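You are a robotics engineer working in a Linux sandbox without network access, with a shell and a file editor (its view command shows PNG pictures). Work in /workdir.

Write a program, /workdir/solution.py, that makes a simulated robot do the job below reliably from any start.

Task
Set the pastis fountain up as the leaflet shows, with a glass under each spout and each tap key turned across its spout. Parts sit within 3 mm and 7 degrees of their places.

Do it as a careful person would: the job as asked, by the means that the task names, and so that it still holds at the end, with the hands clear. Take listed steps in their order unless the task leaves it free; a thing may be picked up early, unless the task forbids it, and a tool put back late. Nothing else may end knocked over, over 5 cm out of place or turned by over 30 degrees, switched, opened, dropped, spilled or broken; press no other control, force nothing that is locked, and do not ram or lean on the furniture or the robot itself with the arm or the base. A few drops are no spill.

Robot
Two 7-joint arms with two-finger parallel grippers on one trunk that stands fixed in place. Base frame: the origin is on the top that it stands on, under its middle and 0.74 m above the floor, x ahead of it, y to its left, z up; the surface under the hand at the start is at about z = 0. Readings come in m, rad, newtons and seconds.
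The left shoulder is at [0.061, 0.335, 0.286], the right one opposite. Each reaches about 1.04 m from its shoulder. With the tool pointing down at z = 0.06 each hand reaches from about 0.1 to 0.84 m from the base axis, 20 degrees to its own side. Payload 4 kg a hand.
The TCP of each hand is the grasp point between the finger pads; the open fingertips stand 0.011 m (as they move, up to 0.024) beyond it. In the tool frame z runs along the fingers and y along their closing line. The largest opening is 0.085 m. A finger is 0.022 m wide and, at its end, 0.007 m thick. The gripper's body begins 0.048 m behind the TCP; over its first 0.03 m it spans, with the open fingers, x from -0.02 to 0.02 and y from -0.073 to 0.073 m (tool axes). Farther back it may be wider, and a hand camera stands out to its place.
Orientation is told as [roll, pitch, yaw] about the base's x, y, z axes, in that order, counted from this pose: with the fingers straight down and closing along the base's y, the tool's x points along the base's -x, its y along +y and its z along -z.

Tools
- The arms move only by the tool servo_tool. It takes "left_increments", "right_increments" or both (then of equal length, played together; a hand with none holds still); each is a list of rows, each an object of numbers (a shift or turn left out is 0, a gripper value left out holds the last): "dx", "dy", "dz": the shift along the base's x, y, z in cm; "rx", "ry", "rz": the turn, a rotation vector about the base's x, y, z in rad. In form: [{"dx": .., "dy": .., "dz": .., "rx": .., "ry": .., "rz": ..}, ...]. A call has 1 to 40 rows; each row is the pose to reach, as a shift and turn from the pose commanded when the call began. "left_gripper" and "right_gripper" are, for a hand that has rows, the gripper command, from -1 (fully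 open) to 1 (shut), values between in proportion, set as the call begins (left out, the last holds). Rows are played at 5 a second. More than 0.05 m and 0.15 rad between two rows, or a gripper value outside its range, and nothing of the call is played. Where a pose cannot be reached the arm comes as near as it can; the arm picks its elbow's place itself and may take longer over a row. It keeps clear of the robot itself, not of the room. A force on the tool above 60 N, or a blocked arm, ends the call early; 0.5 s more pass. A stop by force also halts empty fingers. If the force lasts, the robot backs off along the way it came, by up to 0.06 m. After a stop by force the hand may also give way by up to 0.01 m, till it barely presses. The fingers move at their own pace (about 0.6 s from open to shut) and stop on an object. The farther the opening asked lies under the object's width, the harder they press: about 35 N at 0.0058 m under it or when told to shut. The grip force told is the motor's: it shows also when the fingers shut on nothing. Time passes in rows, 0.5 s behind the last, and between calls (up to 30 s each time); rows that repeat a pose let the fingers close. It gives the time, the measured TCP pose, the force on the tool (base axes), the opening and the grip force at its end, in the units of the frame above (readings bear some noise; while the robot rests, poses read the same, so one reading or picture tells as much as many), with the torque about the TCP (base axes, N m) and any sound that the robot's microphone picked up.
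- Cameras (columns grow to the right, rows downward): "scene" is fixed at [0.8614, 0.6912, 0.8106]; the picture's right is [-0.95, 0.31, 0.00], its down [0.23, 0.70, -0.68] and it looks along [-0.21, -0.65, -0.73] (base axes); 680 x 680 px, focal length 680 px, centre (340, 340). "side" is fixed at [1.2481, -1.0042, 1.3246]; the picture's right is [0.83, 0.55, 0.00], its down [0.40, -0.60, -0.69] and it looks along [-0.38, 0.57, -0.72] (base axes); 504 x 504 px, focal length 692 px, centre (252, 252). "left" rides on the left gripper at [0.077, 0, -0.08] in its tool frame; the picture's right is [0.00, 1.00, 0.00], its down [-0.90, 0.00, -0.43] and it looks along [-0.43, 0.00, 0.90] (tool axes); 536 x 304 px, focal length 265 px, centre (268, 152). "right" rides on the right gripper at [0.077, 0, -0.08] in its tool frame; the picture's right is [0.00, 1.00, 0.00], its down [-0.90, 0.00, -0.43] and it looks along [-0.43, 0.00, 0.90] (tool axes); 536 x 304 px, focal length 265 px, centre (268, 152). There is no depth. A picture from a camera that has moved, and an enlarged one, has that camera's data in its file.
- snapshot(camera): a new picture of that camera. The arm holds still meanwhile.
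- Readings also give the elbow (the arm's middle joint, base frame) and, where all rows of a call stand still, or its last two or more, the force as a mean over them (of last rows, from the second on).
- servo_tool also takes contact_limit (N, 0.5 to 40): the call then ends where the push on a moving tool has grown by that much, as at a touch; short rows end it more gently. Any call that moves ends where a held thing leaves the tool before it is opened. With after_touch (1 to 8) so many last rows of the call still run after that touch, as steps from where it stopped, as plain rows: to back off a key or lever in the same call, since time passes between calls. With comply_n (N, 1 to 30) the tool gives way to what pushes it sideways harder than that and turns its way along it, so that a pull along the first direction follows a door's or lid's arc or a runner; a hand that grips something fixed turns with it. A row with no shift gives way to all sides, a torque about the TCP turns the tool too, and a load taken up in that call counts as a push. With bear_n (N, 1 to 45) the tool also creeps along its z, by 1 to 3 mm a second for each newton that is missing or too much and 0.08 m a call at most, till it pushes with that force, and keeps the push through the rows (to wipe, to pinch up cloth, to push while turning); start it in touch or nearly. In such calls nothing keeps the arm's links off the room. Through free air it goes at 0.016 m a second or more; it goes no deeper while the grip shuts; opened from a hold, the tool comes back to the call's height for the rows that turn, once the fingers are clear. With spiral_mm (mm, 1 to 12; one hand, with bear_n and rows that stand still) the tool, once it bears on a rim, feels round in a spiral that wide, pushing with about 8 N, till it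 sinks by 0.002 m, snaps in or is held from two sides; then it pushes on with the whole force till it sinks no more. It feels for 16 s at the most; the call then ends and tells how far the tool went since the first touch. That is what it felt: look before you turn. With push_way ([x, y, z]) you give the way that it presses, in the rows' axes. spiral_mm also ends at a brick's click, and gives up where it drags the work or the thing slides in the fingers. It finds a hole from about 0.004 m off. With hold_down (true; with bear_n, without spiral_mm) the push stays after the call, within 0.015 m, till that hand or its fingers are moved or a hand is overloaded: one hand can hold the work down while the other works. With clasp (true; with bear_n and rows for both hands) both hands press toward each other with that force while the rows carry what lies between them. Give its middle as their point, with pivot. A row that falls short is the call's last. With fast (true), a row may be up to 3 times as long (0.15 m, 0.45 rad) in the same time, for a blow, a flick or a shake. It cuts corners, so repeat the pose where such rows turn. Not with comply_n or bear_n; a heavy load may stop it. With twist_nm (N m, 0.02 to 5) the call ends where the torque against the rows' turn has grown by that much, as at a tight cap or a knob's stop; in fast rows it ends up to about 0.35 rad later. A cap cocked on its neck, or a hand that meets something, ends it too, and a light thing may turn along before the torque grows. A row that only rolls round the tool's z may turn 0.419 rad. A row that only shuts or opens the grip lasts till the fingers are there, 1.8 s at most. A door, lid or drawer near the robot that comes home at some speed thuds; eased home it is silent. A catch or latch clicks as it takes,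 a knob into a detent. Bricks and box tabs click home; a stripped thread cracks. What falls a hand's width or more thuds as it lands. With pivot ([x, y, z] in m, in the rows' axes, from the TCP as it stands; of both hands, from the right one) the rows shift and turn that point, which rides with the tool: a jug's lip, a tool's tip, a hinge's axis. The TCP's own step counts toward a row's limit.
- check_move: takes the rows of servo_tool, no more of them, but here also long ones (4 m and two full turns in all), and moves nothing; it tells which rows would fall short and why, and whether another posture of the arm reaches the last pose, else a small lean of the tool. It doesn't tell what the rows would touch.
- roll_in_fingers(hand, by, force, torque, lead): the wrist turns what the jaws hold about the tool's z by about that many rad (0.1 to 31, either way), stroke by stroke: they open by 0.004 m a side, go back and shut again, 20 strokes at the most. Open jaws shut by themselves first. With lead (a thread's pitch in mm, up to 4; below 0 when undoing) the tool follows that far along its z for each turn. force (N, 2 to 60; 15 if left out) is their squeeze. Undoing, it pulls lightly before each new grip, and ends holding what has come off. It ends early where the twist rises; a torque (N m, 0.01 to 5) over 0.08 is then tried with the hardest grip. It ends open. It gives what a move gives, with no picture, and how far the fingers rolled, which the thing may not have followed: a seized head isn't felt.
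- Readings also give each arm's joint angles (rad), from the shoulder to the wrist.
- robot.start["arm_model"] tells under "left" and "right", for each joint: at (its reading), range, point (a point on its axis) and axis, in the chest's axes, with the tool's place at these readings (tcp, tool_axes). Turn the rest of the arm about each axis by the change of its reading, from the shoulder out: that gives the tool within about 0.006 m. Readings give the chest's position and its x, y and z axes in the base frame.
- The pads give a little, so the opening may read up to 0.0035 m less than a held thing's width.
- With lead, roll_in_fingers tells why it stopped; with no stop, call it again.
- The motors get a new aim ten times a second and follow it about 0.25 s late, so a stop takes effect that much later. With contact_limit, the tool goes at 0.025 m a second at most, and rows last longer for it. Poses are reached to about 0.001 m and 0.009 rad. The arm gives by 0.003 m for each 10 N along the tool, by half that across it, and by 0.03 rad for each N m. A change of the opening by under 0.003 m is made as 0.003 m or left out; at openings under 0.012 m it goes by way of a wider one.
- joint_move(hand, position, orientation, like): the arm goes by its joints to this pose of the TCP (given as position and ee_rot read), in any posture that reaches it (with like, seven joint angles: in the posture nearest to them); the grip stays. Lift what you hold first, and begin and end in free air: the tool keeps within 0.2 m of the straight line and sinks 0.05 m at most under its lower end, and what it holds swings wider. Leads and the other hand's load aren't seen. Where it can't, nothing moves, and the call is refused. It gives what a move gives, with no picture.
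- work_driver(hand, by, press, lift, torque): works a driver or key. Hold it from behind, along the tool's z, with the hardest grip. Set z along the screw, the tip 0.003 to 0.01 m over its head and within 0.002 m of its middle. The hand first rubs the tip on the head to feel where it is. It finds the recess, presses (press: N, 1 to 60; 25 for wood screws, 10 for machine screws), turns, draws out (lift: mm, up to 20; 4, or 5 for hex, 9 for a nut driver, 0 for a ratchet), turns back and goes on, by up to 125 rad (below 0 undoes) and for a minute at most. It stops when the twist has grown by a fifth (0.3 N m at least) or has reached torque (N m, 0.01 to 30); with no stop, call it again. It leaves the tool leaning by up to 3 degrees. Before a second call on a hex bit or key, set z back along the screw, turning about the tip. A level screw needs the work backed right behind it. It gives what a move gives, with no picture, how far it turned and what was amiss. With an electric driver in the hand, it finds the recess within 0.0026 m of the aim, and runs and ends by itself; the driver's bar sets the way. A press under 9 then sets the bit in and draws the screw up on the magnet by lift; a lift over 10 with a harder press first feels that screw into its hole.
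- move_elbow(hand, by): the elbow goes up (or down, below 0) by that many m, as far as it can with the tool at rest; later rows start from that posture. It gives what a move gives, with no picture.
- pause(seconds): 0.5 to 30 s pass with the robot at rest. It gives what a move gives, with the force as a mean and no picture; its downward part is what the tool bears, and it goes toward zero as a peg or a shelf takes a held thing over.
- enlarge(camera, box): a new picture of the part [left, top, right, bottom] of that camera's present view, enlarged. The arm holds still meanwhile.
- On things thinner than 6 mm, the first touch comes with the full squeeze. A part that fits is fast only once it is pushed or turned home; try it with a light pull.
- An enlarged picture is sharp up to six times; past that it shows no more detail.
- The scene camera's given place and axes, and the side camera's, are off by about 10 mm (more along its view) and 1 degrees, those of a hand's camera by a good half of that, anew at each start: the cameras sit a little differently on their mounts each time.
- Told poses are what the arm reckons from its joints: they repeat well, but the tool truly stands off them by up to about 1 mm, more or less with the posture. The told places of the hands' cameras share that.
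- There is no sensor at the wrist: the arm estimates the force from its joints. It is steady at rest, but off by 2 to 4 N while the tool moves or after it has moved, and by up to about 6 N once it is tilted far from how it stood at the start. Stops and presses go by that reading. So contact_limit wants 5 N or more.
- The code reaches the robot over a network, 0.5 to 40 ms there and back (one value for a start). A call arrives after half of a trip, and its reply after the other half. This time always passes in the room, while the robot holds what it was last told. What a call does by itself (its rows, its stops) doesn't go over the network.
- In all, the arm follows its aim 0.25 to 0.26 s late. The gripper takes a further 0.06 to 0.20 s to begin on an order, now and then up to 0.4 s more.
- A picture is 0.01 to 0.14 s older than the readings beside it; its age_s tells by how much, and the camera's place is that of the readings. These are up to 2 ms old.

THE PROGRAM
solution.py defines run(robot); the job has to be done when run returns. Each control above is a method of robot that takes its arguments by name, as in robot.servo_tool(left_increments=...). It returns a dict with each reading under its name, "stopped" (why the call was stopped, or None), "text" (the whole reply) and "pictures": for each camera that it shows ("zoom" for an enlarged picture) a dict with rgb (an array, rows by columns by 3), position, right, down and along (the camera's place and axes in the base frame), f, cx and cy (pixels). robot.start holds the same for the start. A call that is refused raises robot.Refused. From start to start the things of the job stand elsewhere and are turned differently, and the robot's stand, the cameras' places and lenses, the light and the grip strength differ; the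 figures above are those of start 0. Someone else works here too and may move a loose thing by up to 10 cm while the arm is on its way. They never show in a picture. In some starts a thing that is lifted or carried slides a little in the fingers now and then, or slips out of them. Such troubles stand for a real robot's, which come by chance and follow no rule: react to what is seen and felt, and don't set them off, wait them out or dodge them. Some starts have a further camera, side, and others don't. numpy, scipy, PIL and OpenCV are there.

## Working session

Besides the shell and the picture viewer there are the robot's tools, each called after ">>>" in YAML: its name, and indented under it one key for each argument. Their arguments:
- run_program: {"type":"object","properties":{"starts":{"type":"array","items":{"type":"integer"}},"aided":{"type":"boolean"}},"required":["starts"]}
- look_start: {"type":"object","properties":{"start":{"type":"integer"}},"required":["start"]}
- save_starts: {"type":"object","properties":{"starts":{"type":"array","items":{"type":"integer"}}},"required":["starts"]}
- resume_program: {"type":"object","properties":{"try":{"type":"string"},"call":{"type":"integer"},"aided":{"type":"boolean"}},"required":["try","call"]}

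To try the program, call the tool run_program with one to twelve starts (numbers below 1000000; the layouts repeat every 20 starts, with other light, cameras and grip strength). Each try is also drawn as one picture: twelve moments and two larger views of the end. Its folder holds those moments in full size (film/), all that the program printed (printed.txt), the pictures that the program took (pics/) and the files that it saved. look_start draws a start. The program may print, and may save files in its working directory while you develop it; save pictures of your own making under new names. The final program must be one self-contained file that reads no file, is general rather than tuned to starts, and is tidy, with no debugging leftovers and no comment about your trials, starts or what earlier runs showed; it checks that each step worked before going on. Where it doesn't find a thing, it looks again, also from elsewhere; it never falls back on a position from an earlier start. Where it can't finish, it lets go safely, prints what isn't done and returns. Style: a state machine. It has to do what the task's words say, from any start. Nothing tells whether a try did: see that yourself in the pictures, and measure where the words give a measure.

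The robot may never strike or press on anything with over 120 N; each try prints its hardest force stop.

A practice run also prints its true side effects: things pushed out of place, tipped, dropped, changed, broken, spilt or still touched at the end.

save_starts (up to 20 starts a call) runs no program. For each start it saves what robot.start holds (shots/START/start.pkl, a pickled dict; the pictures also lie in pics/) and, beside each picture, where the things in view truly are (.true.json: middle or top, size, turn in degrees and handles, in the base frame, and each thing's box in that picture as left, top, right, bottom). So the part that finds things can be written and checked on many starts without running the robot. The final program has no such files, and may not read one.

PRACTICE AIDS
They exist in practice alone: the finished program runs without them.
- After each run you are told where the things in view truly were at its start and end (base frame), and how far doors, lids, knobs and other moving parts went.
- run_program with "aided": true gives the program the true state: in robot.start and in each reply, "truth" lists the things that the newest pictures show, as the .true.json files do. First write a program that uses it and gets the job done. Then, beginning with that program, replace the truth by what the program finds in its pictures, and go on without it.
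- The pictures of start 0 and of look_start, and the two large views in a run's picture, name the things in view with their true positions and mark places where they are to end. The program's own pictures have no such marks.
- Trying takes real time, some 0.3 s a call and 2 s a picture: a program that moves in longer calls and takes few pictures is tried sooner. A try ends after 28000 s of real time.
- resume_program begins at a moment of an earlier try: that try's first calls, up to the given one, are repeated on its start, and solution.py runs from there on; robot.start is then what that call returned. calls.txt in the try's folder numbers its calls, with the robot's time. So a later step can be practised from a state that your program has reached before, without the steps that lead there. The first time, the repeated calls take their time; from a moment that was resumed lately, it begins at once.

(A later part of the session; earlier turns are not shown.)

View /workdir/tmp/m0.png

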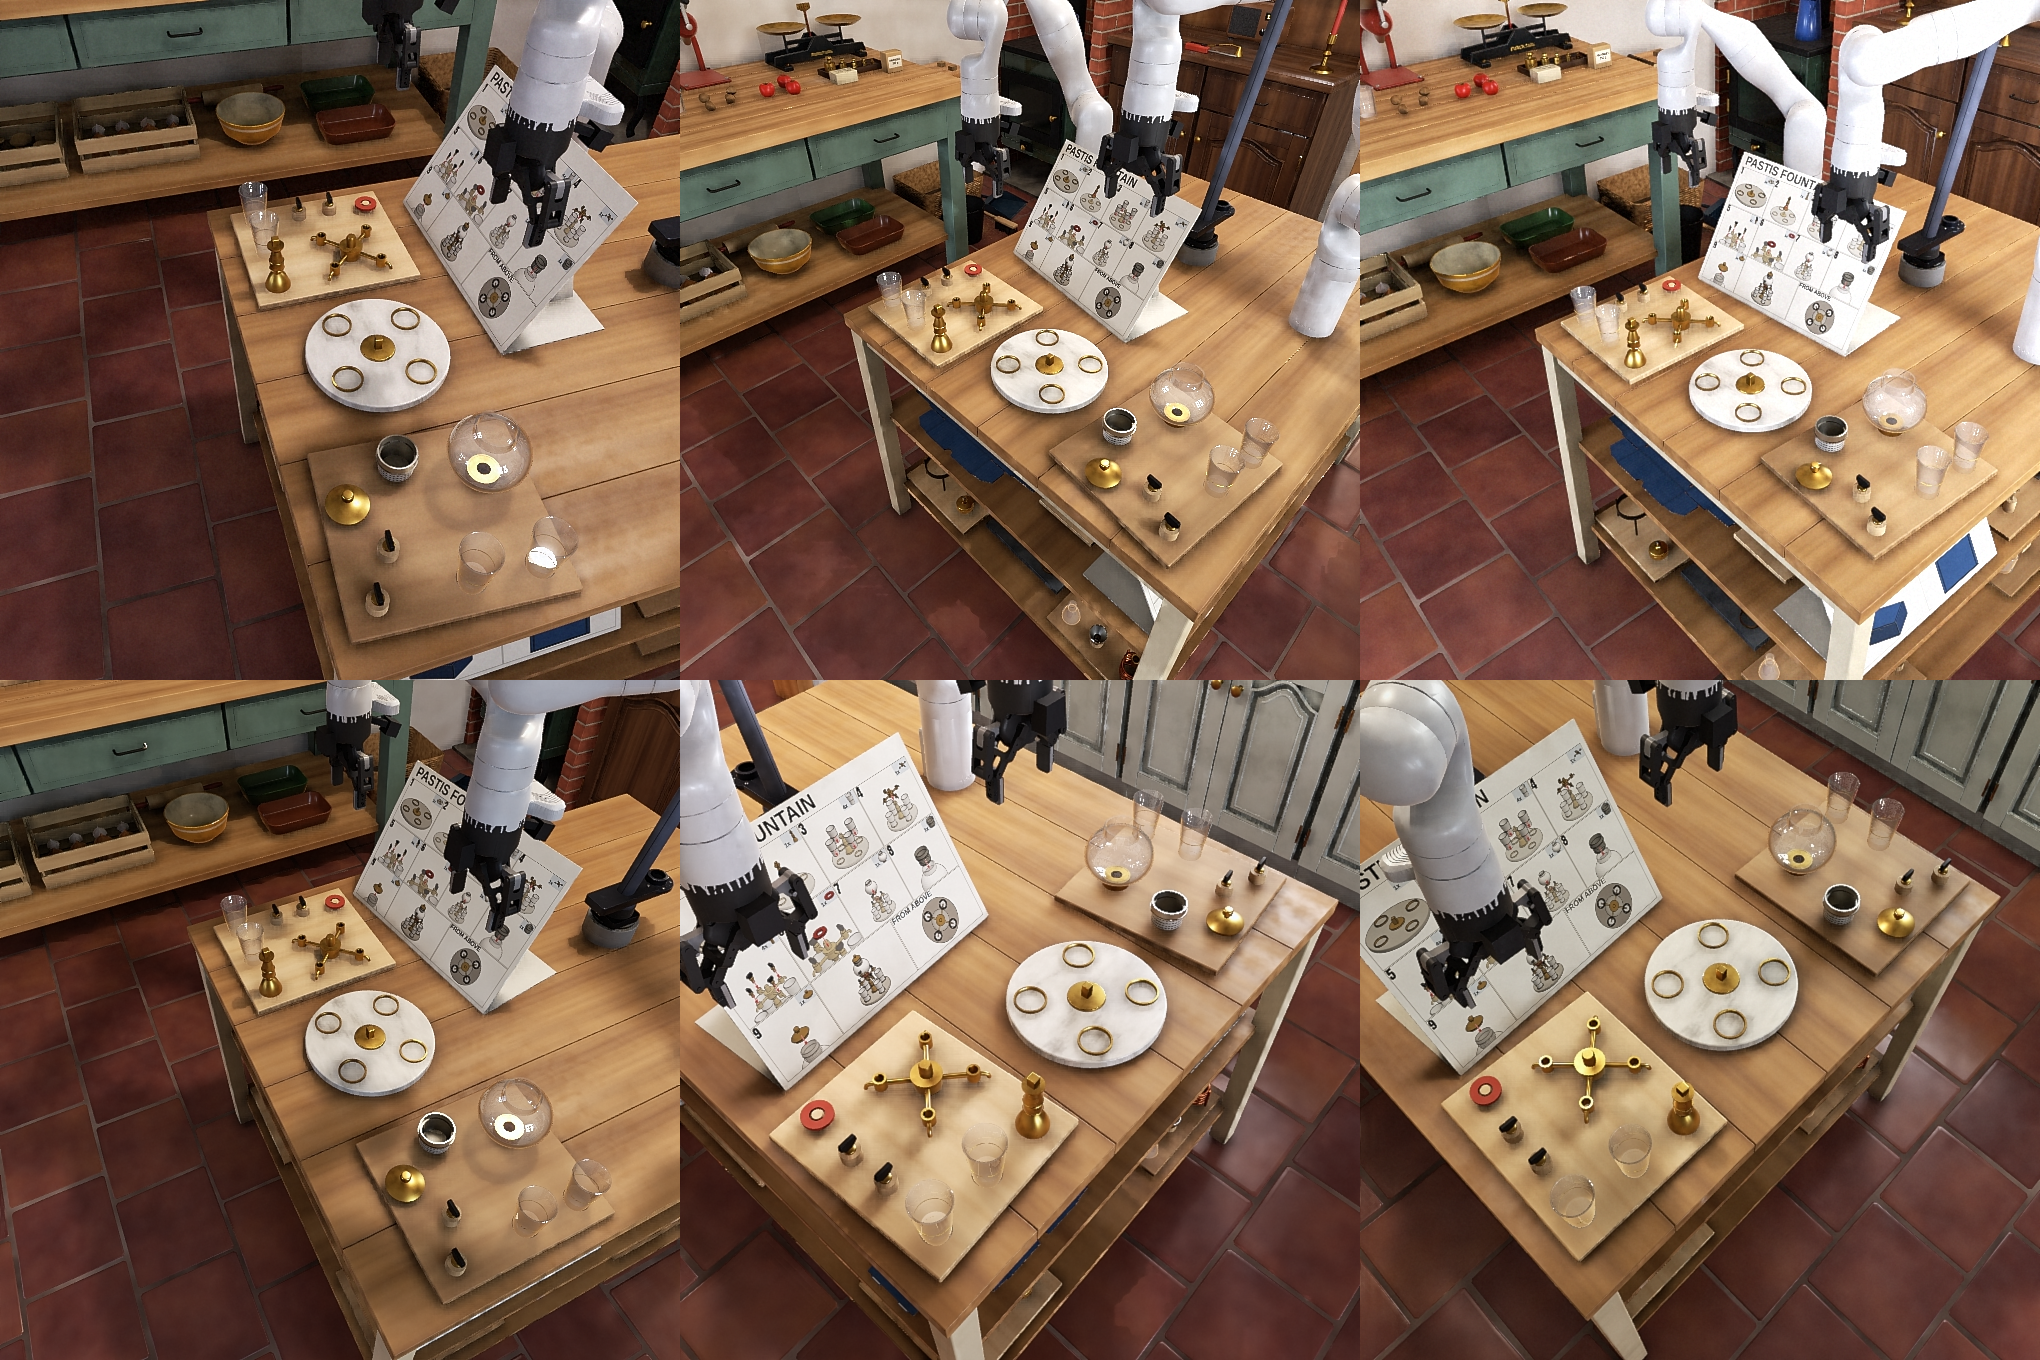

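```bash
cd /workdir; grep -E "foot|leaflet|board|globe|crown|---" truth_all.txt | sed -n 40,140p | cut -c1-90 | grep -v -- '---'
```

```text
   tap crown [0.546, -0.201, 0.035] [0.123, 0.123, 0.046] 91.0 [0.012, 0.058] 
   fountain foot [0.606, 0.047, 0.021] [0.228, 0.228, 0.042] 80.0 [0.0, 0.042] 
   glass globe [0.514, 0.304, 0.067] [0.11, 0.11, 0.11] 91.0 [0.012, 0.122] 
   pale fountain parts board [0.592, -0.237, 0.015] [0.26, 0.29, 0.03] 89.0 [0.0, 0.03] 
   tap crown [0.554, -0.186, 0.035] [0.123, 0.123, 0.046] 89.0 [0.012, 0.058] 
   fountain foot [0.568, 0.049, 0.021] [0.228, 0.228, 0.042] 87.0 [0.0, 0.042] 
   fountain leaflet [0.295, -0.163, 0.133] [0.42, 0.193, 0.265] 96.0 [0.0, 0.265] 
   glass globe [0.52, 0.295, 0.067] [0.11, 0.11, 0.11] 87.0 [0.012, 0.122] 
   tap crown [0.548, -0.183, 0.035] [0.123, 0.123, 0.046] 95.0 [0.012, 0.058] 
   fountain foot [0.577, 0.036, 0.021] [0.228, 0.228, 0.042] 91.0 [0.0, 0.042] 
   glass globe [0.485, 0.289, 0.067] [0.11, 0.11, 0.11] 94.0 [0.012, 0.122] 
   pale fountain parts board [0.595, -0.232, 0.015] [0.26, 0.29, 0.03] 90.0 [0.0, 0.03] 
   tap crown [0.555, -0.182, 0.035] [0.123, 0.123, 0.046] 90.0 [0.012, 0.058] 
   fountain foot [0.571, 0.034, 0.021] [0.228, 0.228, 0.042] 90.0 [0.0, 0.042] 
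   fountain leaflet [0.299, -0.153, 0.133] [0.42, 0.193, 0.265] 83.0 [0.0, 0.265] 
   glass globe [0.516, 0.28, 0.067] [0.11, 0.11, 0.11] 93.0 [0.012, 0.122] 
   tap crown [0.555, -0.182, 0.035] [0.123, 0.123, 0.046] 90.0 [0.012, 0.058] 
   fountain foot [0.608, 0.056, 0.021] [0.228, 0.228, 0.042] 93.0 [0.0, 0.042] 
   glass globe [0.49, 0.279, 0.067] [0.11, 0.11, 0.11] 93.0 [0.012, 0.122] 
   pale fountain parts board [0.59, -0.239, 0.015] [0.26, 0.29, 0.03] 92.0 [0.0, 0.03] 
   tap crown [0.548, -0.19, 0.035] [0.123, 0.123, 0.046] 92.0 [0.012, 0.058] 
   fountain foot [0.575, 0.057, 0.021] [0.228, 0.228, 0.042] 83.0 [0.0, 0.042] 
   fountain leaflet [0.312, -0.135, 0.133] [0.42, 0.193, 0.265] 85.0 [0.0, 0.265] 
   glass globe [0.515, 0.287, 0.067] [0.11, 0.11, 0.11] 90.0 [0.012, 0.122] 
   tap crown [0.553, -0.181, 0.035] [0.123, 0.123, 0.046] 87.0 [0.012, 0.058] 
   fountain foot [0.601, 0.048, 0.021] [0.228, 0.228, 0.042] 91.0 [0.0, 0.042] 
   fountain leaflet [0.292, -0.121, 0.133] [0.42, 0.193, 0.265] 81.0 [0.0, 0.265] 
   glass globe [0.516, 0.272, 0.067] [0.11, 0.11, 0.11] 92.0 [0.012, 0.122] 
   tap crown [0.554, -0.178, 0.035] [0.123, 0.123, 0.046] 91.0 [0.012, 0.058] 
   fountain foot [0.579, 0.043, 0.021] [0.228, 0.228, 0.042] 84.0 [0.0, 0.042] 
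   fountain leaflet [0.307, -0.164, 0.133] [0.42, 0.193, 0.265] 92.0 [0.0, 0.265] 
   glass globe [0.499, 0.296, 0.067] [0.11, 0.11, 0.11] 92.0 [0.012, 0.122] 
   tap crown [0.555, -0.182, 0.035] [0.123, 0.123, 0.046] 90.0 [0.012, 0.058] 
   fountain foot [0.565, 0.04, 0.021] [0.228, 0.228, 0.042] 87.0 [0.0, 0.042] 
   fountain leaflet [0.316, -0.158, 0.133] [0.42, 0.193, 0.265] 93.0 [0.0, 0.265] 
   glass globe [0.507, 0.29, 0.067] [0.11, 0.11, 0.11] 94.0 [0.012, 0.122] 
   tap crown [0.553, -0.199, 0.035] [0.123, 0.123, 0.046] 89.0 [0.012, 0.058] 
   fountain foot [0.564, 0.032, 0.021] [0.228, 0.228, 0.042] 89.0 [0.0, 0.042] 
   glass globe [0.478, 0.304, 0.067] [0.11, 0.11, 0.11] 90.0 [0.012, 0.122] 
   pale fountain parts board [0.595, -0.251, 0.015] [0.26, 0.29, 0.03] 91.0 [0.0, 0.03] 
   tap crown [0.555, -0.201, 0.035] [0.123, 0.123, 0.046] 91.0 [0.012, 0.058] 
   fountain foot [0.584, 0.036, 0.021] [0.228, 0.228, 0.042] 92.0 [0.0, 0.042] 
   fountain leaflet [0.296, -0.118, 0.133] [0.42, 0.193, 0.265] 81.0 [0.0, 0.265] 
   glass globe [0.509, 0.268, 0.067] [0.11, 0.11, 0.11] 87.0 [0.012, 0.122] 
   tap crown [0.545, -0.19, 0.035] [0.123, 0.123, 0.046] 91.0 [0.012, 0.058] 
   fountain foot [0.579, 0.055, 0.021] [0.228, 0.228, 0.042] 86.0 [0.0, 0.042] 
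   fountain leaflet [0.315, -0.163, 0.133] [0.42, 0.193, 0.265] 90.0 [0.0, 0.265] 
   glass globe [0.474, 0.298, 0.067] [0.11, 0.11, 0.11] 89.0 [0.012, 0.122] 
   tap crown [0.555, -0.182, 0.035] [0.123, 0.123, 0.046] 90.0 [0.012, 0.058] 
```

```bash
cd /workdir; cat > solution.py <<'EOF'
import numpy as np
def proj(p,X):
    d=np.array(X)-p['position']
    z=d@p['along']
    return np.array([p['cx']+p['f']*(d@p['right'])/z,p['cy']+p['f']*(d@p['down'])/z])
def run(robot):
    s=robot.start
    n=10
    r=robot.servo_tool(left_increments=[dict(dx=-5*(i+1)/n,dy=35*(i+1)/n,dz=20*(i+1)/n) for i in range(n)],
        right_increments=[dict(dx=-5*(i+1)/n,dy=-25*(i+1)/n,dz=20*(i+1)/n) for i in range(n)])
    print(r['text']); print(list(r.keys())); print(list(r['pictures']))
    p=robot.snapshot(camera='scene')['pictures']['scene']
    T={t['name']:t for t in s['truth']} if isinstance(s['truth'],list) else s['truth']
    print(T)
    def zoom(X,h):
        u=proj(p,X)
        r=robot.enlarge(camera='scene',box=[int(u[0]-h),int(u[1]-h),int(u[0]+h),int(u[1]+h)])
        z=r['pictures']['zoom']; print({k:(v if k!='rgb' else v.shape) for k,v in z.items()})
    c=np.array([0.31,-0.14,0.133])
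    zoom(c,120)
    for dy in (-0.13,0,0.13):
        for dz in (0.07,-0.06):
            zoom(c+[-dz*0.6+0.02,dy,dz],50)
    for nme in ['fountain foot','fountain stem','tap crown','red seal','tap key','glass globe','ice strainer','fountain lid','pastis glass']:
        zoom(T[nme]['centre'],45)
EOF
```

```text
(no output)
```

>>> run_program:
  starts: [11]
  aided: true

```text
start 11: the program ran to its end; ended at 4 s after 18 calls; force stops 0; side effects: none; picture: runs/002_start11/film.png
truly, at the start (base frame, m): fountain foot middle [0.571, 0.034, 0.021], turned 90.0 degrees; fountain stem middle [0.698, -0.144, 0.063], turned 90.0 degrees; pastis glass middle [0.484, 0.413, 0.049], turned 93.0 degrees; pastis glass middle [0.698, -0.322, 0.049], turned 90.0 degrees; pastis glass middle [0.698, -0.232, 0.049], turned 90.0 degrees; pastis glass middle [0.573, 0.419, 0.049], turned 93.0 degrees; tap crown middle [0.555, -0.182, 0.035], turned 90.0 degrees; tap key middle [0.693, 0.431, 0.033], turned 93.0 degrees; tap key middle [0.615, -0.317, 0.033], turned 90.0 degrees; tap key middle [0.555, -0.317, 0.033], turned 90.0 degrees; tap key middle [0.666, 0.369, 0.033], turned 93.0 degrees; red seal middle [0.485, -0.307, 0.025], turned 90.0 degrees; glass globe middle [0.516, 0.28, 0.067], turned 93.0 degrees; ice strainer middle [0.63, 0.252, 0.033], turned 93.0 degrees; fountain lid middle [0.706, 0.3, 0.03], turned 93.0 degrees; fountain leaflet middle [0.299, -0.153, 0.133], turned 83.0 degrees
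truly, at the end (base frame, m): fountain foot middle [0.571, 0.034, 0.021], turned 90.0 degrees; fountain stem middle [0.698, -0.144, 0.063], turned 90.0 degrees; pastis glass middle [0.484, 0.413, 0.049], turned 93.0 degrees; pastis glass middle [0.698, -0.322, 0.049], turned 90.0 degrees; pastis glass middle [0.698, -0.232, 0.049], turned 90.0 degrees; pastis glass middle [0.573, 0.419, 0.049], turned 93.0 degrees; tap crown middle [0.555, -0.182, 0.035], turned 90.0 degrees; tap key middle [0.693, 0.431, 0.033], turned 93.0 degrees; tap key middle [0.615, -0.317, 0.033], turned 90.0 degrees; tap key middle [0.555, -0.317, 0.033], turned 90.0 degrees; tap key middle [0.666, 0.369, 0.033], turned 93.0 degrees; red seal middle [0.485, -0.307, 0.025], turned 90.0 degrees; glass globe middle [0.516, 0.28, 0.067], turned 93.0 degrees; ice strainer middle [0.63, 0.252, 0.033], turned 93.0 degrees; fountain lid middle [0.706, 0.3, 0.03], turned 93.0 degrees
7059,  0.    ]), 'down': array([ 0.3948,  0.3961, -0.829 ]), 'along': array([-0.5852, -0.5872, -0.5593]), 'f': 3787.9, 'cx': -224.4, 'cy': 666.4, 'age_s': 0.121, 'rgb': (680, 680, 3)}
{'position': array([1.2384, 0.6094, 0.6598]), 'right': array([-0.7083,  0.7059,  0.    ]), 'down': array([ 0.3948,  0.3961, -0.829 ]), 'along': array([-0.5852, -0.5872, -0.5593]), 'f': 4208.7, 'cx': 83.1, 'cy': 196.4, 'age_s': 0.084, 'rgb': (680, 680, 3)}
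{'position': array([1.2384, 0.6094, 0.6598]), 'right': array([-0.7083,  0.7059,  0.    ]), 'down': array([ 0.3948,  0.3961, -0.829 ]), 'along': array([-0.5852, -0.5872, -0.5593]), 'f': 4208.7, 'cx': 921.8, 'cy': 408.0, 'age_s': 0.104, 'rgb': (680, 680, 3)}
{'position': array([1.2384, 0.6094, 0.6598]), 'right': array([-0.7083,  0.7059,  0.    ]), 'down': array([ 0.3948,  0.3961, -0.829 ]), 'along': array([-0.5852, -0.5872, -0.5593]), 'f': 4208.7, 'cx': 604.4, 'cy': 566.7, 'age_s': 0.067, 'rgb': (680, 680, 3)}
{'position': array([1.2384, 0.6094, 0.6598]), 'right': array([-0.7083,  0.7059,  0.    ]), 'down': array([ 0.3948,  0.3961, -0.829 ]), 'along': array([-0.5852, -0.5872, -0.5593]), 'f': 4208.7, 'cx': 702.7, 'cy': 770.7, 'age_s': 0.087, 'rgb': (680, 680, 3)}
{'position': array([1.2384, 0.6094, 0.6598]), 'right': array([-0.7083,  0.7059,  0.    ]), 'down': array([ 0.3948,  0.3961, -0.829 ]), 'along': array([-0.5852, -0.5872, -0.5593]), 'f': 4208.7, 'cx': -853.8, 'cy': -664.9, 'age_s': 0.117, 'rgb': (680, 680, 3)}
{'position': array([1.2384, 0.6094, 0.6598]), 'right': array([-0.7083,  0.7059,  0.    ]), 'down': array([ 0.3948,  0.3961, -0.829 ]), 'along': array([-0.5852, -0.5872, -0.5593]), 'f': 4208.7, 'cx': -899.1, 'cy': 7.6, 'age_s': 0.07, 'rgb': (680, 680, 3)}
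{'position': array([1.2384, 0.6094, 0.6598]), 'right': array([-0.7083,  0.7059,  0.    ]), 'down': array([ 0.3948,  0.3961, -0.829 ]), 'along': array([-0.5852, -0.5872, -0.5593]), 'f': 4208.7, 'cx': -476.0, 'cy': -287.1, 'age_s': 0.1, 'rgb': (680, 680, 3)}
{'position': array([1.2384, 0.6094, 0.6598]), 'right': array([-0.7083,  0.7059,  0.    ]), 'down': array([ 0.3948,  0.3961, -0.829 ]), 'along': array([-0.5852, -0.5872, -0.5593]), 'f': 4208.7, 'cx': -445.8, 'cy': -596.9, 'age_s': 0.12, 'rgb': (680, 680, 3)}
{'position': array([1.2384, 0.6094, 0.6598]), 'right': array([-0.7083,  0.7059,  0.    ]), 'down': array([ 0.3948,  0.3961, -0.829 ]), 'along': array([-0.5852, -0.5872, -0.5593]), 'f': 4208.7, 'cx': -1337.3, 'cy': -498.7, 'age_s': 0.083, 'rgb': (680, 680, 3)}
```

```bash
cd /workdir; ls -R runs/002_start11 | head -80; head -c 3000 runs/002_start11/printed.txt; cat runs/002_start11/calls.txt
```

```text
runs/002_start11:
calls.txt
film
film.png
pics
printed.txt
solution.py

runs/002_start11/film:
00_0s.png
01_0s.png
02_0s.png
03_3s.png
04_3s.png
05_3s.png
06_3s.png
07_3s.png
08_3s.png
09_4s.png
10_4s.png
11_4s.png

runs/002_start11/pics:
000_left.json
000_left.png
000_right.json
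000_right.png
000_scene.json
000_scene.png
000_side.json
000_side.png
002_scene.json
002_scene.png
003_zoom.json
003_zoom.png
004_zoom.json
004_zoom.png
005_zoom.json
005_zoom.png
006_zoom.json
006_zoom.png
007_zoom.json
007_zoom.png
008_zoom.json
008_zoom.png
009_zoom.json
009_zoom.png
010_zoom.json
010_zoom.png
011_zoom.json
011_zoom.png
012_zoom.json
012_zoom.png
013_zoom.json
013_zoom.png
014_zoom.json
014_zoom.png
015_zoom.json
015_zoom.png
016_zoom.json
016_zoom.png
017_zoom.json
017_zoom.png
018_zoom.json
018_zoom.png
t: 3.1
left_position: [0.3942, 0.4502, 0.5147]
left_ee_rot: [0.0, 0.0, -0.002]
left_wrist_force: [-1.2, 0.5, 0.8]
left_torque: [-0.12, -0.13, -0.27]
left_width: 0.0853
left_grasp_force: 0.1
left_joint angles: [-1.126, 0.403, -1.438, 0.986, 0.454, 2.054, 3.063]
left_elbow: [0.1189, 0.4777, 0.6748]
left hand out of reach, approached as far as the arm can: row 10 (row 10: joint 6, 7 at its end (1 is at the shoulder); short by 0.042 m and 0.0 rad)
right_position: [0.4079, -0.5297, 0.4723]
right_ee_rot: [0.002, 0.002, 0.0]
right_wrist_force: [0.0, -0.6, 0.6]
right_torque: [0.18, 0.08, 0.0]
right_width: 0.0853
right_grasp_force: 0.1
right_joint angles: [-1.208, 0.618, -1.649, 1.023, 0.709, 2.054, 3.061]
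right_elbow: [0.1331, -0.5569, 0.632]
right hand out of reach, approached as far as the arm can: row 10 (row 10: joint 6, 7 at its end (1 is at the shoulder); short by 0.021 m and 0.0 rad)
left joints allow a turn about the tool's z of: [0.0, -6.283]
right joints allow a turn about the tool's z of: [6.283, 0.0]
chest position: [0.0001, -0.0001, 0.2857]
chest axes: [[1.0, 0.0, 0.0], [0.0, 1.0, 0.0], [0.0, 0.0, 1.0]]
['stopped', 'text', 't', 'left_position', 'left_ee_rot', 'left_wrist_force', 'left_torque', 'left_width', 'left_grasp_force', 'left_joint angles', 'left_elbow', 'left hand out of reach, approached as far as the arm can', 'right_position', 'right_ee_rot', 'right_wrist_force', 'right_torque', 'right_width', 'right_grasp_force', 'right_joint angles', 'right_elbow', 'right hand out of reach, approached as far as the arm can', "left joints allow a turn about the tool's z of", "right joints allow a turn about the tool's z of", 'chest position', 'chest axes', 'truth', 'pictures']
[]
{'fountain foot': {'name': 'fountain foot', 'centre': [0.571, 0.034, 0.021], 'size': [0.228, 0.228, 0.042], 'yaw': 90.0, 'tilt': 0, 'foot_top_z': [0.0, 0.042]}, 'fountain stem': {'name': 'fountain stem', 'centre': [0.698, -0.144, 0.063], 'size': [0.044, 0.044, 0.102], 'yaw': 90.0, 'tilt': 0, 'foot_top_z': [0.012, 0.114]}, 'pastis glass': {'name': 'pastis glass', 'centre': [0.573, 0.419, 0.049], 'size': [0.052, 0.052, 0.074], 'yaw': 93.0, 'tilt': 0, 'foot_top_z': [0.012, 0.086]}, 'tap crown': {'name': 'tap crown', 'centre': [0.555, -0.182, 0.035], 'size': [0.123, 0.123, 0.046], 'yaw': 90.0, 'tilt': 0, 'foot_top_z': [0.012, 0.058]}, 'tap key': {'name': 'tap key', 'centre': [0.666, 0.369, 0.033], 'size': [0.026, 0.016, 0.037], 'yaw': 93.0, 'tilt': 0, 'foot_top_z': [0.014, 0.051]}, 'red seal':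 {'name': 'red seal', 'centre': [0.485, -0.307, 0.025], 'size': [0.042, 0.04, 0.005], 'yaw': 90.0, 'tilt': 0, 'foot_top_z': [0.022, 0.027]}, 'glass globe': {'name': 'glass globe', 'centre': [0.516, 0.28, 0.067], 'size': [0.11, 0.11, 0.11], 'yaw': 93.0, 'tilt': 0, 'foot_top_z': [0.012, 0.122]}, 'ice strainer': {'name': 'ice strainer', 'centre': [0.63, 0.252, 0.033], 'size': [0.057, 0.057, 0.041], 'yaw': 93.0, 'tilt': 0, 'foot_top_z': [0.012, 0.053]}, 'fountain lid': {'name': 'fountain li1 3.1 s servo_tool
2 3.1 s snapshot
3 3.1 s enlarge
4 3.1 s enlarge
5 3.2 s enlarge
6 3.2 s enlarge
7 3.2 s enlarge
8 3.2 s enlarge
9 3.3 s enlarge
10 3.3 s enlarge
11 3.3 s enlarge
12 3.4 s enlarge
13 3.4 s enlarge
14 3.4 s enlarge
15 3.4 s enlarge
16 3.5 s enlarge
17 3.5 s enlarge
18 3.5 s enlarge
```

View /workdir/runs/002_start11/pics/003_zoom.png

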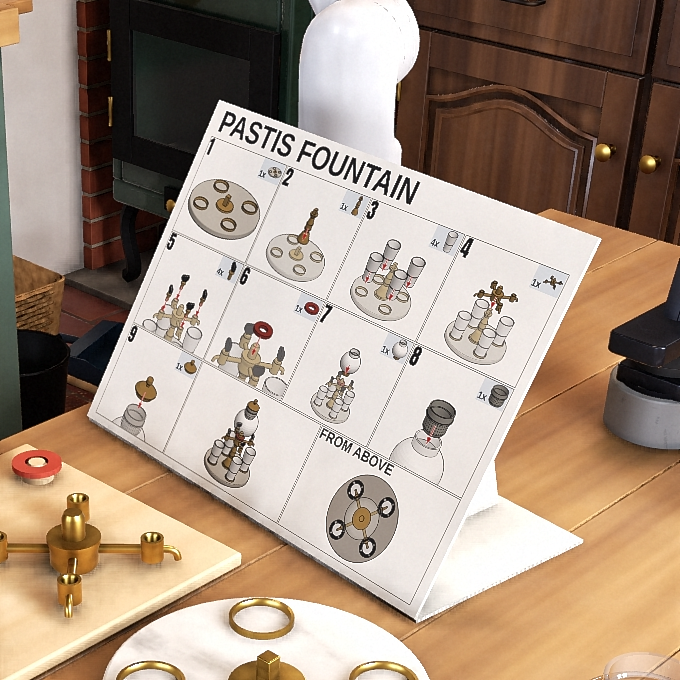

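```bash
cd /workdir; cat > mont.py <<'EOF'
import sys,cv2,numpy as np
def mont(out,files,cols=3,scale=1.0):
    ims=[cv2.imread(f) if isinstance(f,str) else f for f in files]
    h=max(i.shape[0] for i in ims); w=max(i.shape[1] for i in ims)
    rows=(len(ims)+cols-1)//cols
    M=np.zeros((rows*h,cols*w,3),np.uint8)
    for k,i in enumerate(ims):
        r,c=divmod(k,cols); M[r*h:r*h+i.shape[0],c*w:c*w+i.shape[1]]=i
        if isinstance(files[k],str): cv2.putText(M,files[k].split('/')[-1][:-4],(c*w+3,r*h+14),0,0.5,(0,255,255),1)
    if scale!=1: M=cv2.resize(M,None,fx=scale,fy=scale,interpolation=cv2.INTER_AREA if scale<1 else cv2.INTER_CUBIC)
    cv2.imwrite(out,M)
if __name__=='__main__':
    mont(sys.argv[1],sys.argv[4:],int(sys.argv[2]),float(sys.argv[3]))
EOF
P=runs/002_start11/pics; python3 mont.py tmp/a.png 3 1 $P/00{4,6,8,5,7,9}_zoom.png; python3 mont.py tmp/b.png 3 0.9 $P/01{0,1,2,3,4,5,6,7,8}_zoom.png
```

```text
(no output)
```

View /workdir/tmp/a.png

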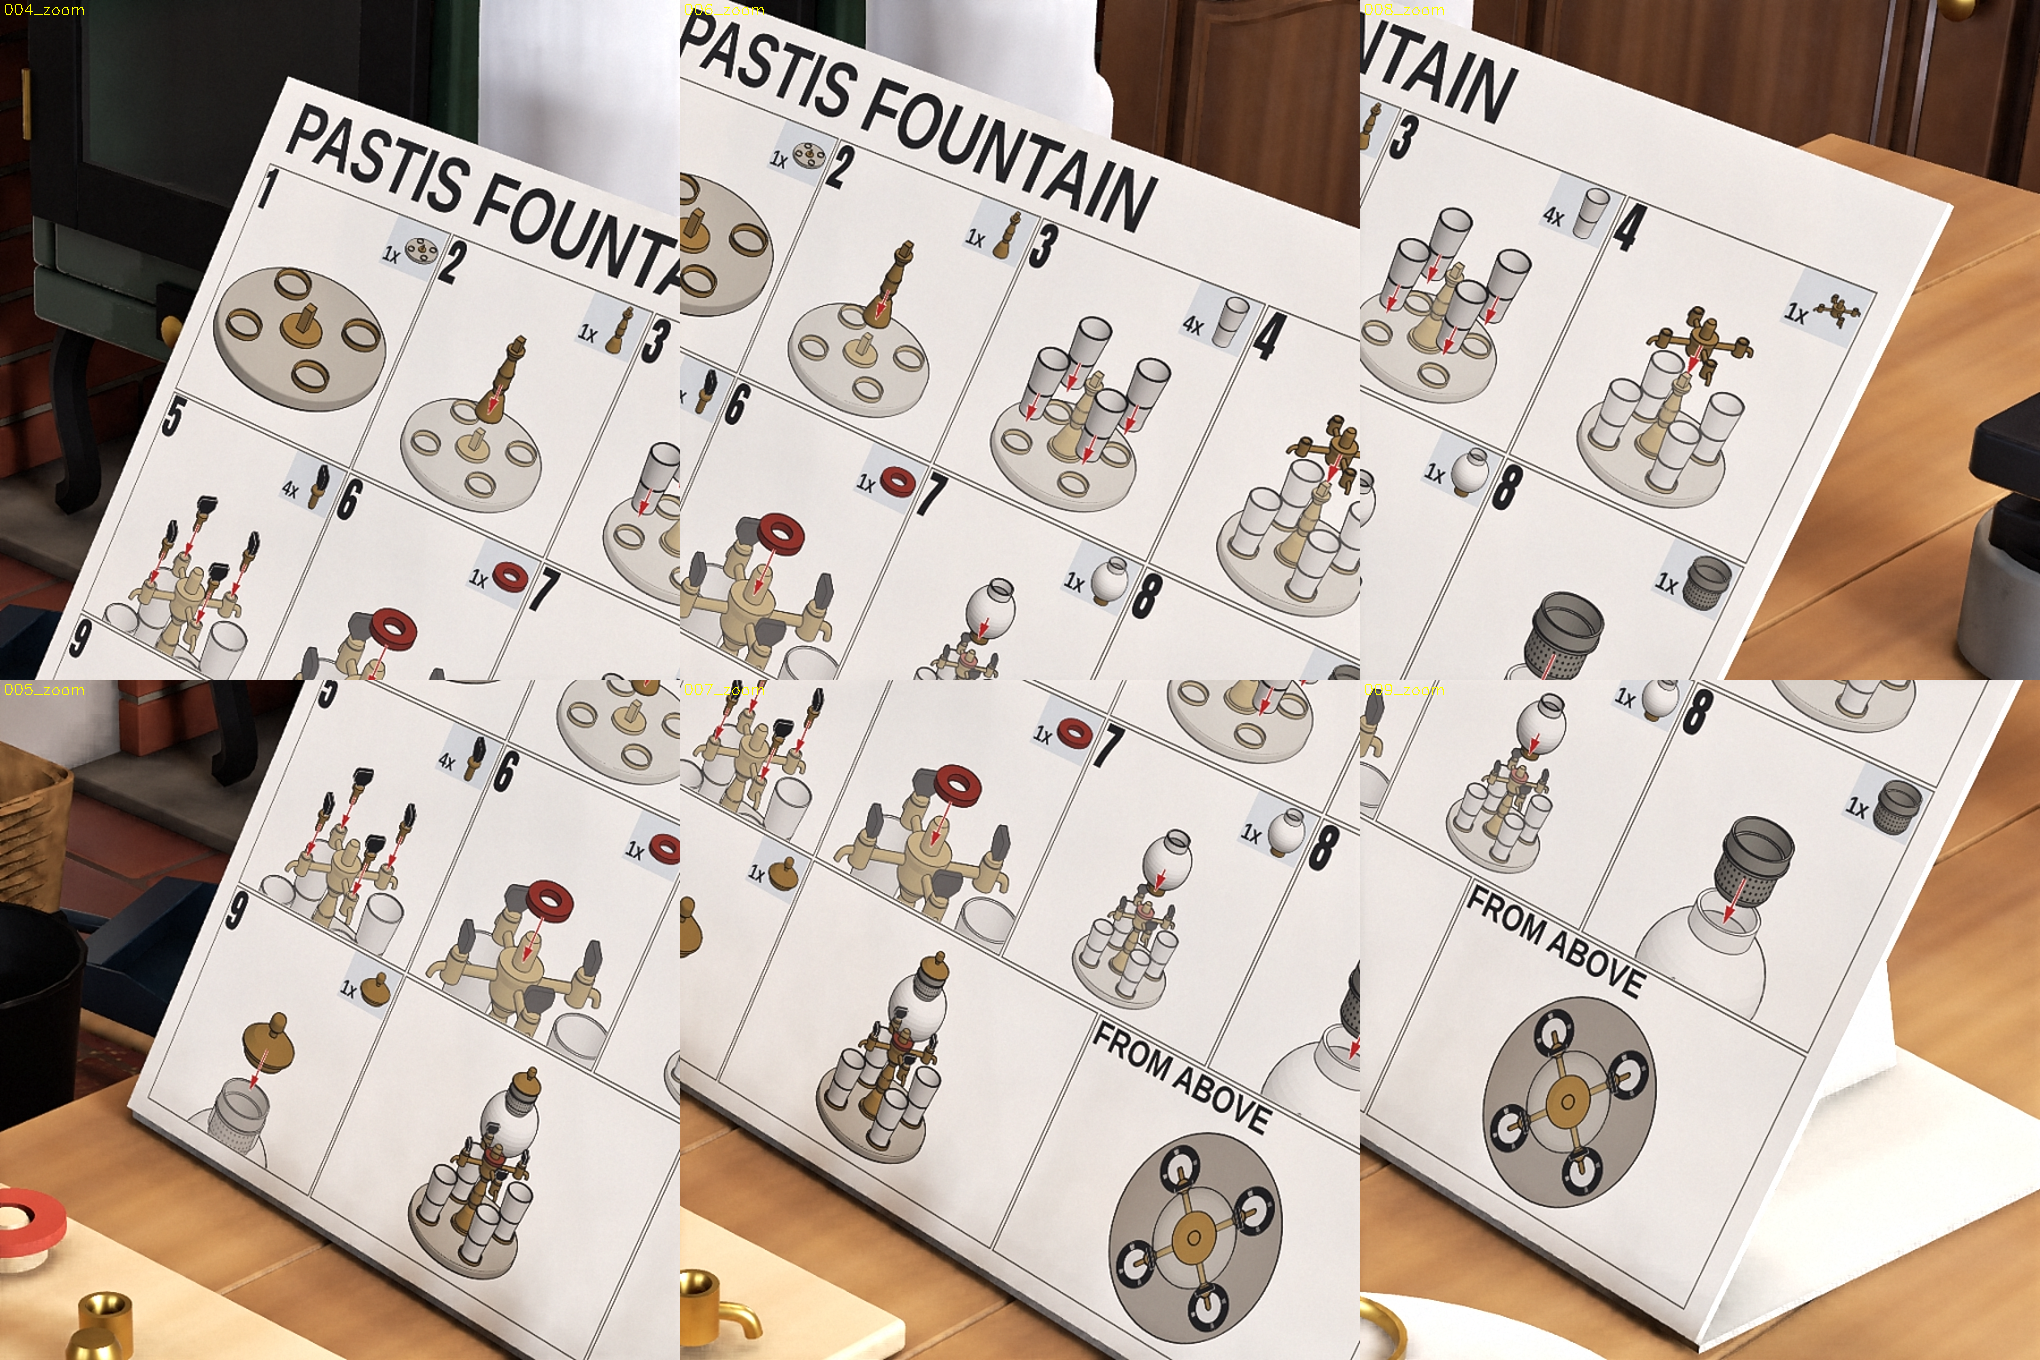

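View /workdir/tmp/b.png

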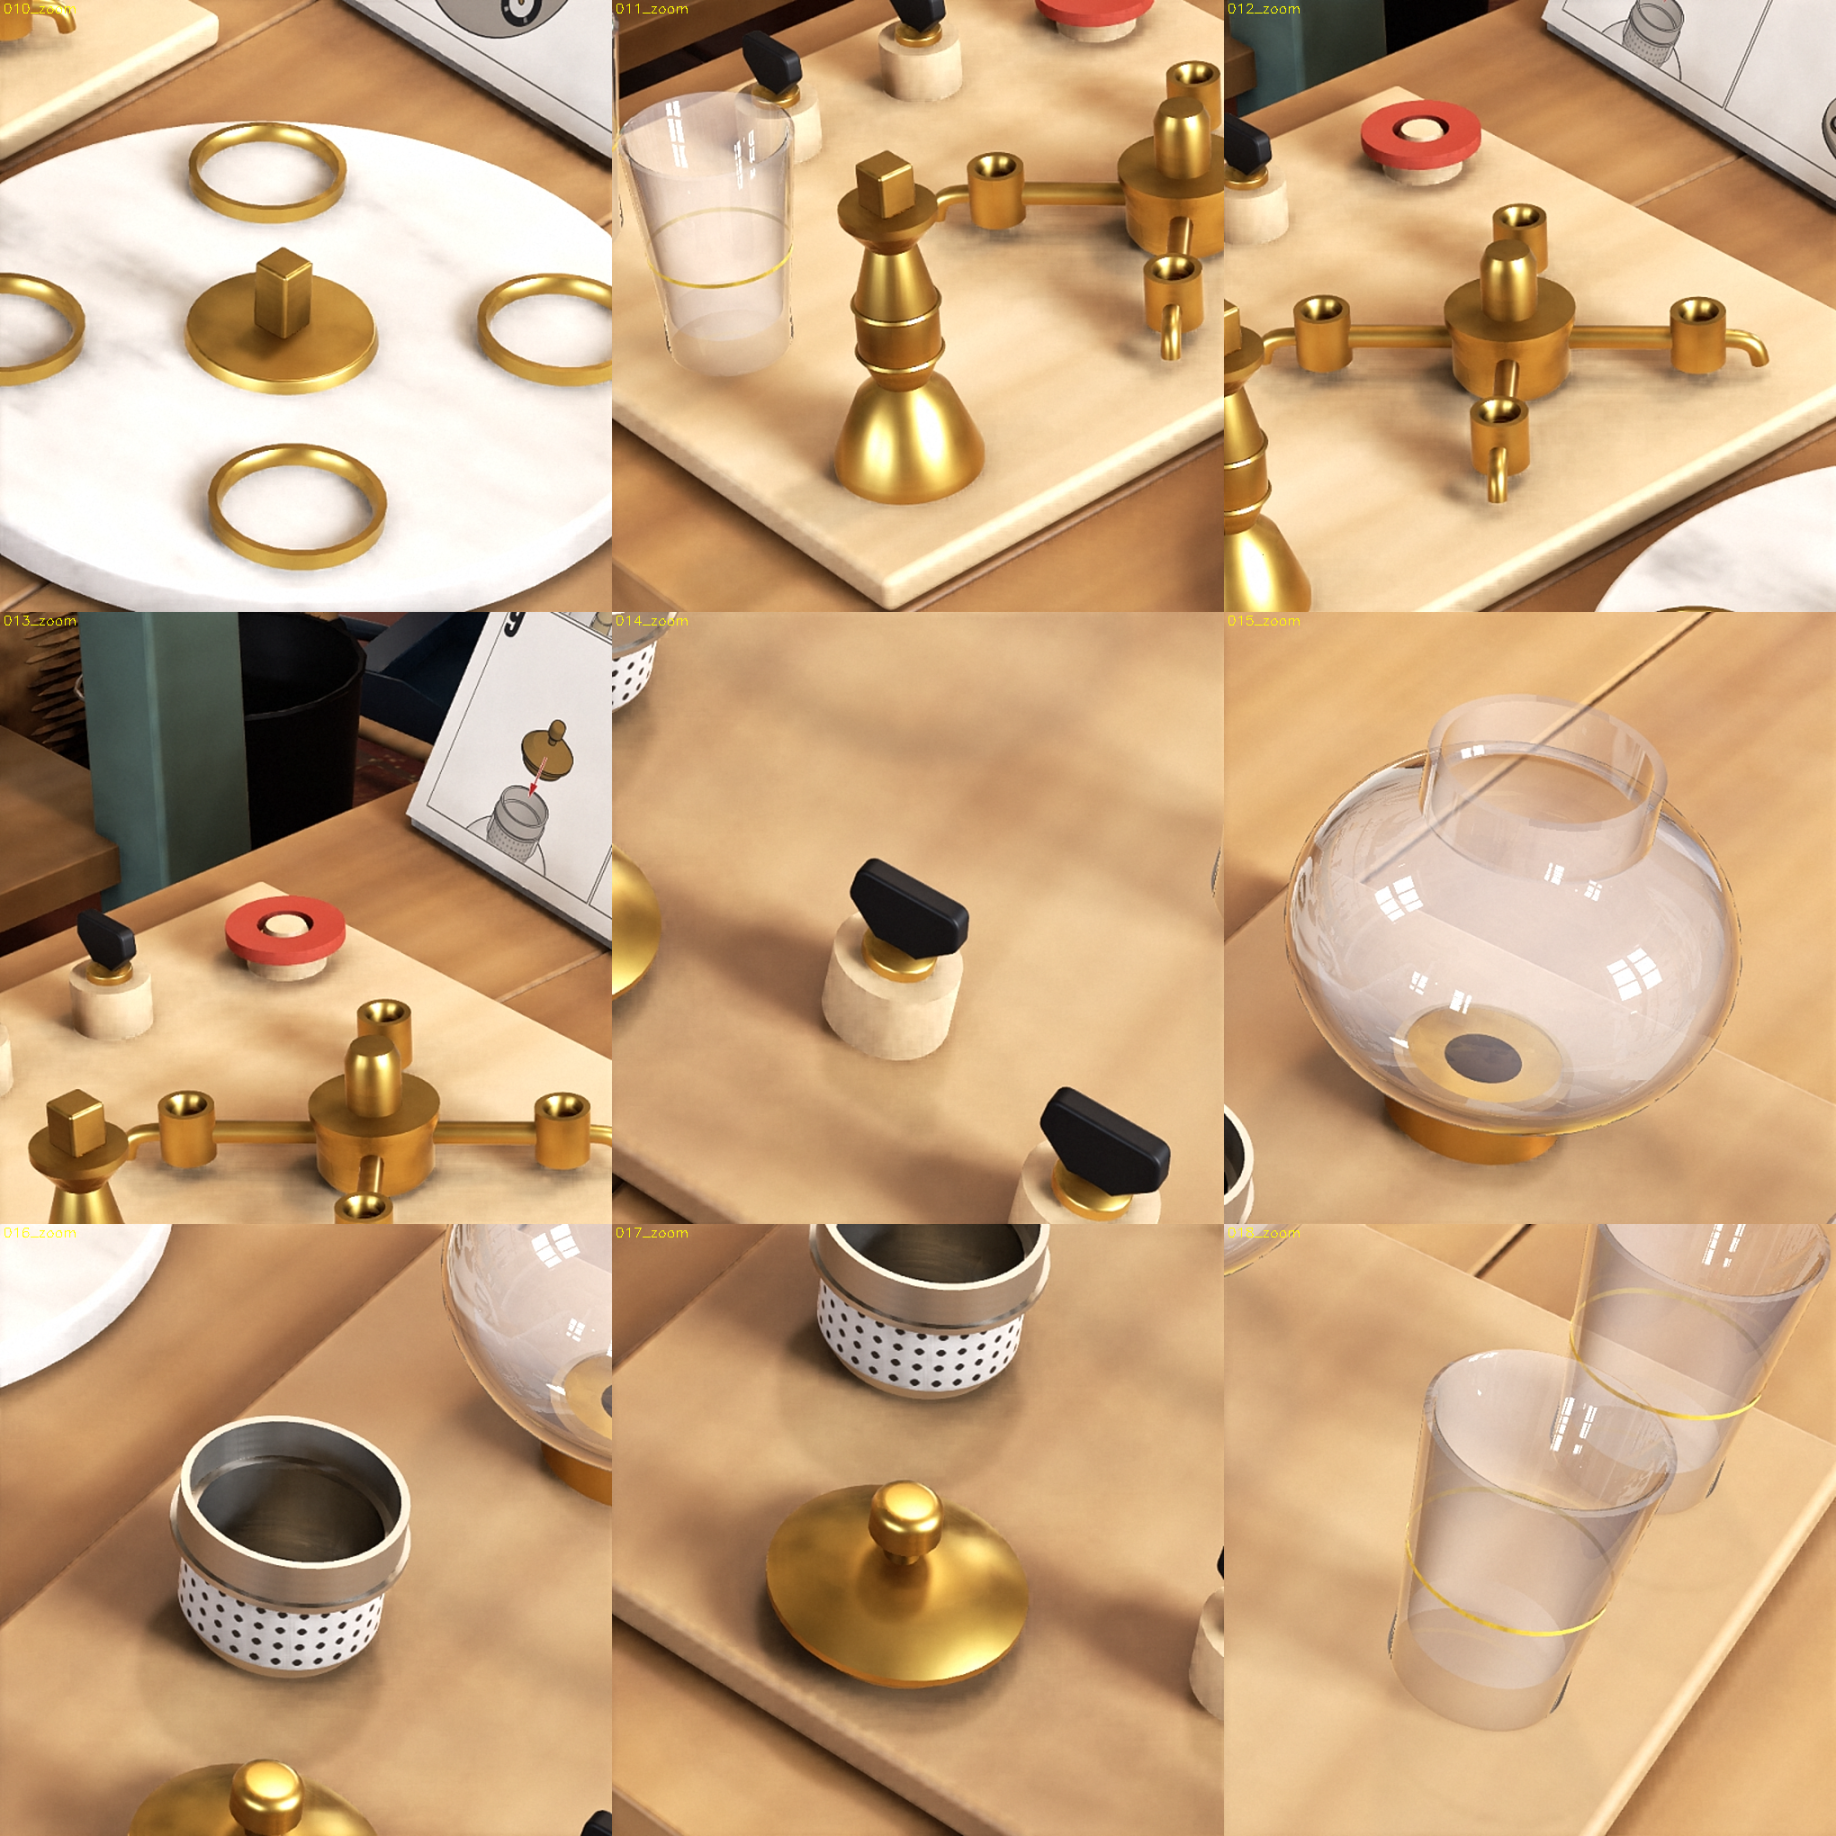

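```bash
cd /workdir; cat > devlib.py <<'EOF'
import numpy as np, pickle, cv2
from scipy.spatial.transform import Rotation as Rot
R0=np.diag([-1.,1,-1])
def rz(a): return Rot.from_euler('z',a).as_matrix()
def down(yaw,tilt=0.): return rz(yaw)@Rot.from_euler('y',tilt).as_matrix()@R0
def proj(p,X):
    d=np.array(X)-p['position']
    z=d@p['along']
    return np.array([p['cx']+p['f']*(d@p['right'])/z,p['cy']+p['f']*(d@p['down'])/z])
class Dev:
    def __init__(s,robot):
        s.robot=robot; s.r=robot.start; s.log=[]; s.truth=robot.start.get('truth')
    def take(s,r):
        if 'left_position' in r: s.r=r
        if r.get('truth'): s.truth=r['truth']
        if r.get('stopped'): print('STOPPED',r['stopped'])
        for l in r['text'].split('\n'):
            if not any(l.startswith(k) for k in ('t:','left_','right_','chest')): print('   |',l)
        return r
    def pos(s,h): return np.array(s.r[h+'_position'])
    def R(s,h): return Rot.from_euler('xyz',s.r[h+'_ee_rot']).as_matrix()@R0
    def show(s,h,tag=''):
        r=s.r; print(tag,'t',r['t'],h,r[h+'_position'],r[h+'_ee_rot'],'F',r[h+'_wrist_force'],'T',r[h+'_torque'],'w',r[h+'_width'],r[h+'_grasp_force'],'q',r[h+'_joint angles'])
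    def move(s,h,p=None,R=None,step=0.035,astep=0.13,hold=0,grip=None,**kw):
        p0,Ra=s.pos(h),s.R(h)
        d=np.zeros(3) if p is None else np.array(p)-p0
        w=np.zeros(3) if R is None else Rot.from_matrix(R@Ra.T).as_rotvec()
        n=int(max(1,np.ceil(np.linalg.norm(d)/step),np.ceil(np.linalg.norm(w)/astep)))
        rows=[dict(zip(('dx','dy','dz','rx','ry','rz'),map(float,np.r_[d*100,w]*min(1,(i+1)/n)))) for i in range(n+hold)]
        a={h+'_increments':rows}
        if grip is not None: a[h+'_gripper']=float(grip)
        return s.take(s.robot.servo_tool(**a,**kw))
    def grip(s,h,w,n=5):
        return s.take(s.robot.servo_tool(**{h+'_increments':[{'dz':0}]*n,h+'_gripper':float(np.clip(1-2*w/0.085,-1,1))}))
    def snap(s,c,tag=''):
        r=s.take(s.robot.snapshot(camera=c)); p=r['pictures'][c]
        s.log.append(dict(p,cam=c,tag=tag,truth=r.get('truth'),state={k:v for k,v in s.r.items() if k not in('pictures','truth','text')})); return p
    def zoom(s,c,p,X,half,tag='',aspect=None):
        u=proj(p,X); H,W=p['rgb'].shape[:2]
        hv=half*p['f']/((np.array(X)-p['position'])@p['along']); hu=hv*(aspect or 1)
        box=[max(0,u[0]-hu),max(0,u[1]-hv),min(W,u[0]+hu),min(H,u[1]+hv)]
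        try: r=s.take(s.robot.enlarge(camera=c,box=[int(round(b)) for b in box]))
        except s.robot.Refused as e: print('refused',e); return
        z=r['pictures']['zoom']; print('zoom',tag,np.round(box),z['rgb'].shape,z['f'],z['cx'],z['cy'])
        s.log.append(dict(z,cam=c,tag=tag,box=box,truth=r.get('truth'),state={k:v for k,v in s.r.items() if k not in('pictures','truth','text')})); return z
    def save(s): pickle.dump(s.log,open('log.pkl','wb'))
    def things(s,name,T=None): return [t for t in (T or s.truth) if t['name']==name]
EOF
cat > e1.py <<'EOF'
def run(robot):
    D=Dev(robot); T=D.truth
    C=lambda n:[np.array(t['centre']) for t in D.things(n,T)]
    foot=C('fountain foot')[0]
    def look(h,X,dist,yaw,tilt,half,tag,base=False):
        R=down(yaw,tilt); along=R@np.array([-0.431,0,0.902])
        p=np.array(X)-along*dist-R@np.array([0.077,0,-0.08])
        D.move(h,p,R,hold=2); D.show(h,tag)
        pic=D.snap(h,tag)
        D.zoom(h,pic,X,half,tag,aspect=(1 if not base else 536/304))
    D.move('left',[0.45,0.4,0.3],down(0))
    for h,sg in (('right',-1),('left',1)):
        for yaw in (0,0.8,1.6,2.4,3.1):
            look(h,foot,0.30,sg*yaw,0,0.115,'foot',yaw==0)
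        look(h,foot,0.30,sg*1.6,0,0.115,'foot')
        look(h,foot,0.30,0,0,0.115,'foot')
        look(h,foot+[0,0,0.01],0.17,0,0,0.03,'footpeg')
        D.move(h,D.pos(h)+[0,0,0.1])
        if h=='right':
            look(h,C('fountain stem')[0],0.24,0,0,0.06,'stem')
            look(h,C('tap crown')[0],0.24,0,0,0.075,'crown')
            look(h,C('red seal')[0],0.24,-0.8,0,0.03,'seal')
            for k in C('tap key'):
                if k[1]<0: look(h,k,0.2,0,0,0.03,'key')
            D.move(h,D.pos(h)+[0,0,0.1])
            for k in C('pastis glass'):
                if k[1]<0: look(h,k,0.24,0,0,0.05,'glass')
            D.move(h,[0.5,-0.35,0.3],down(0))
        else:
            look(h,C('glass globe')[0],0.25,0,0,0.075,'globe')
            look(h,C('ice strainer')[0],0.28,0,0,0.04,'strainer')
            look(h,C('fountain lid')[0],0.25,0,0,0.04,'lid')
            D.move(h,D.pos(h)+[0,0,0.05])
            for k in C('pastis glass'):
                if k[1]>0: look(h,k,0.24,0,0,0.05,'glass')
    D.save()
EOF
cat devlib.py e1.py > solution.py
```

```text
(no output)
```

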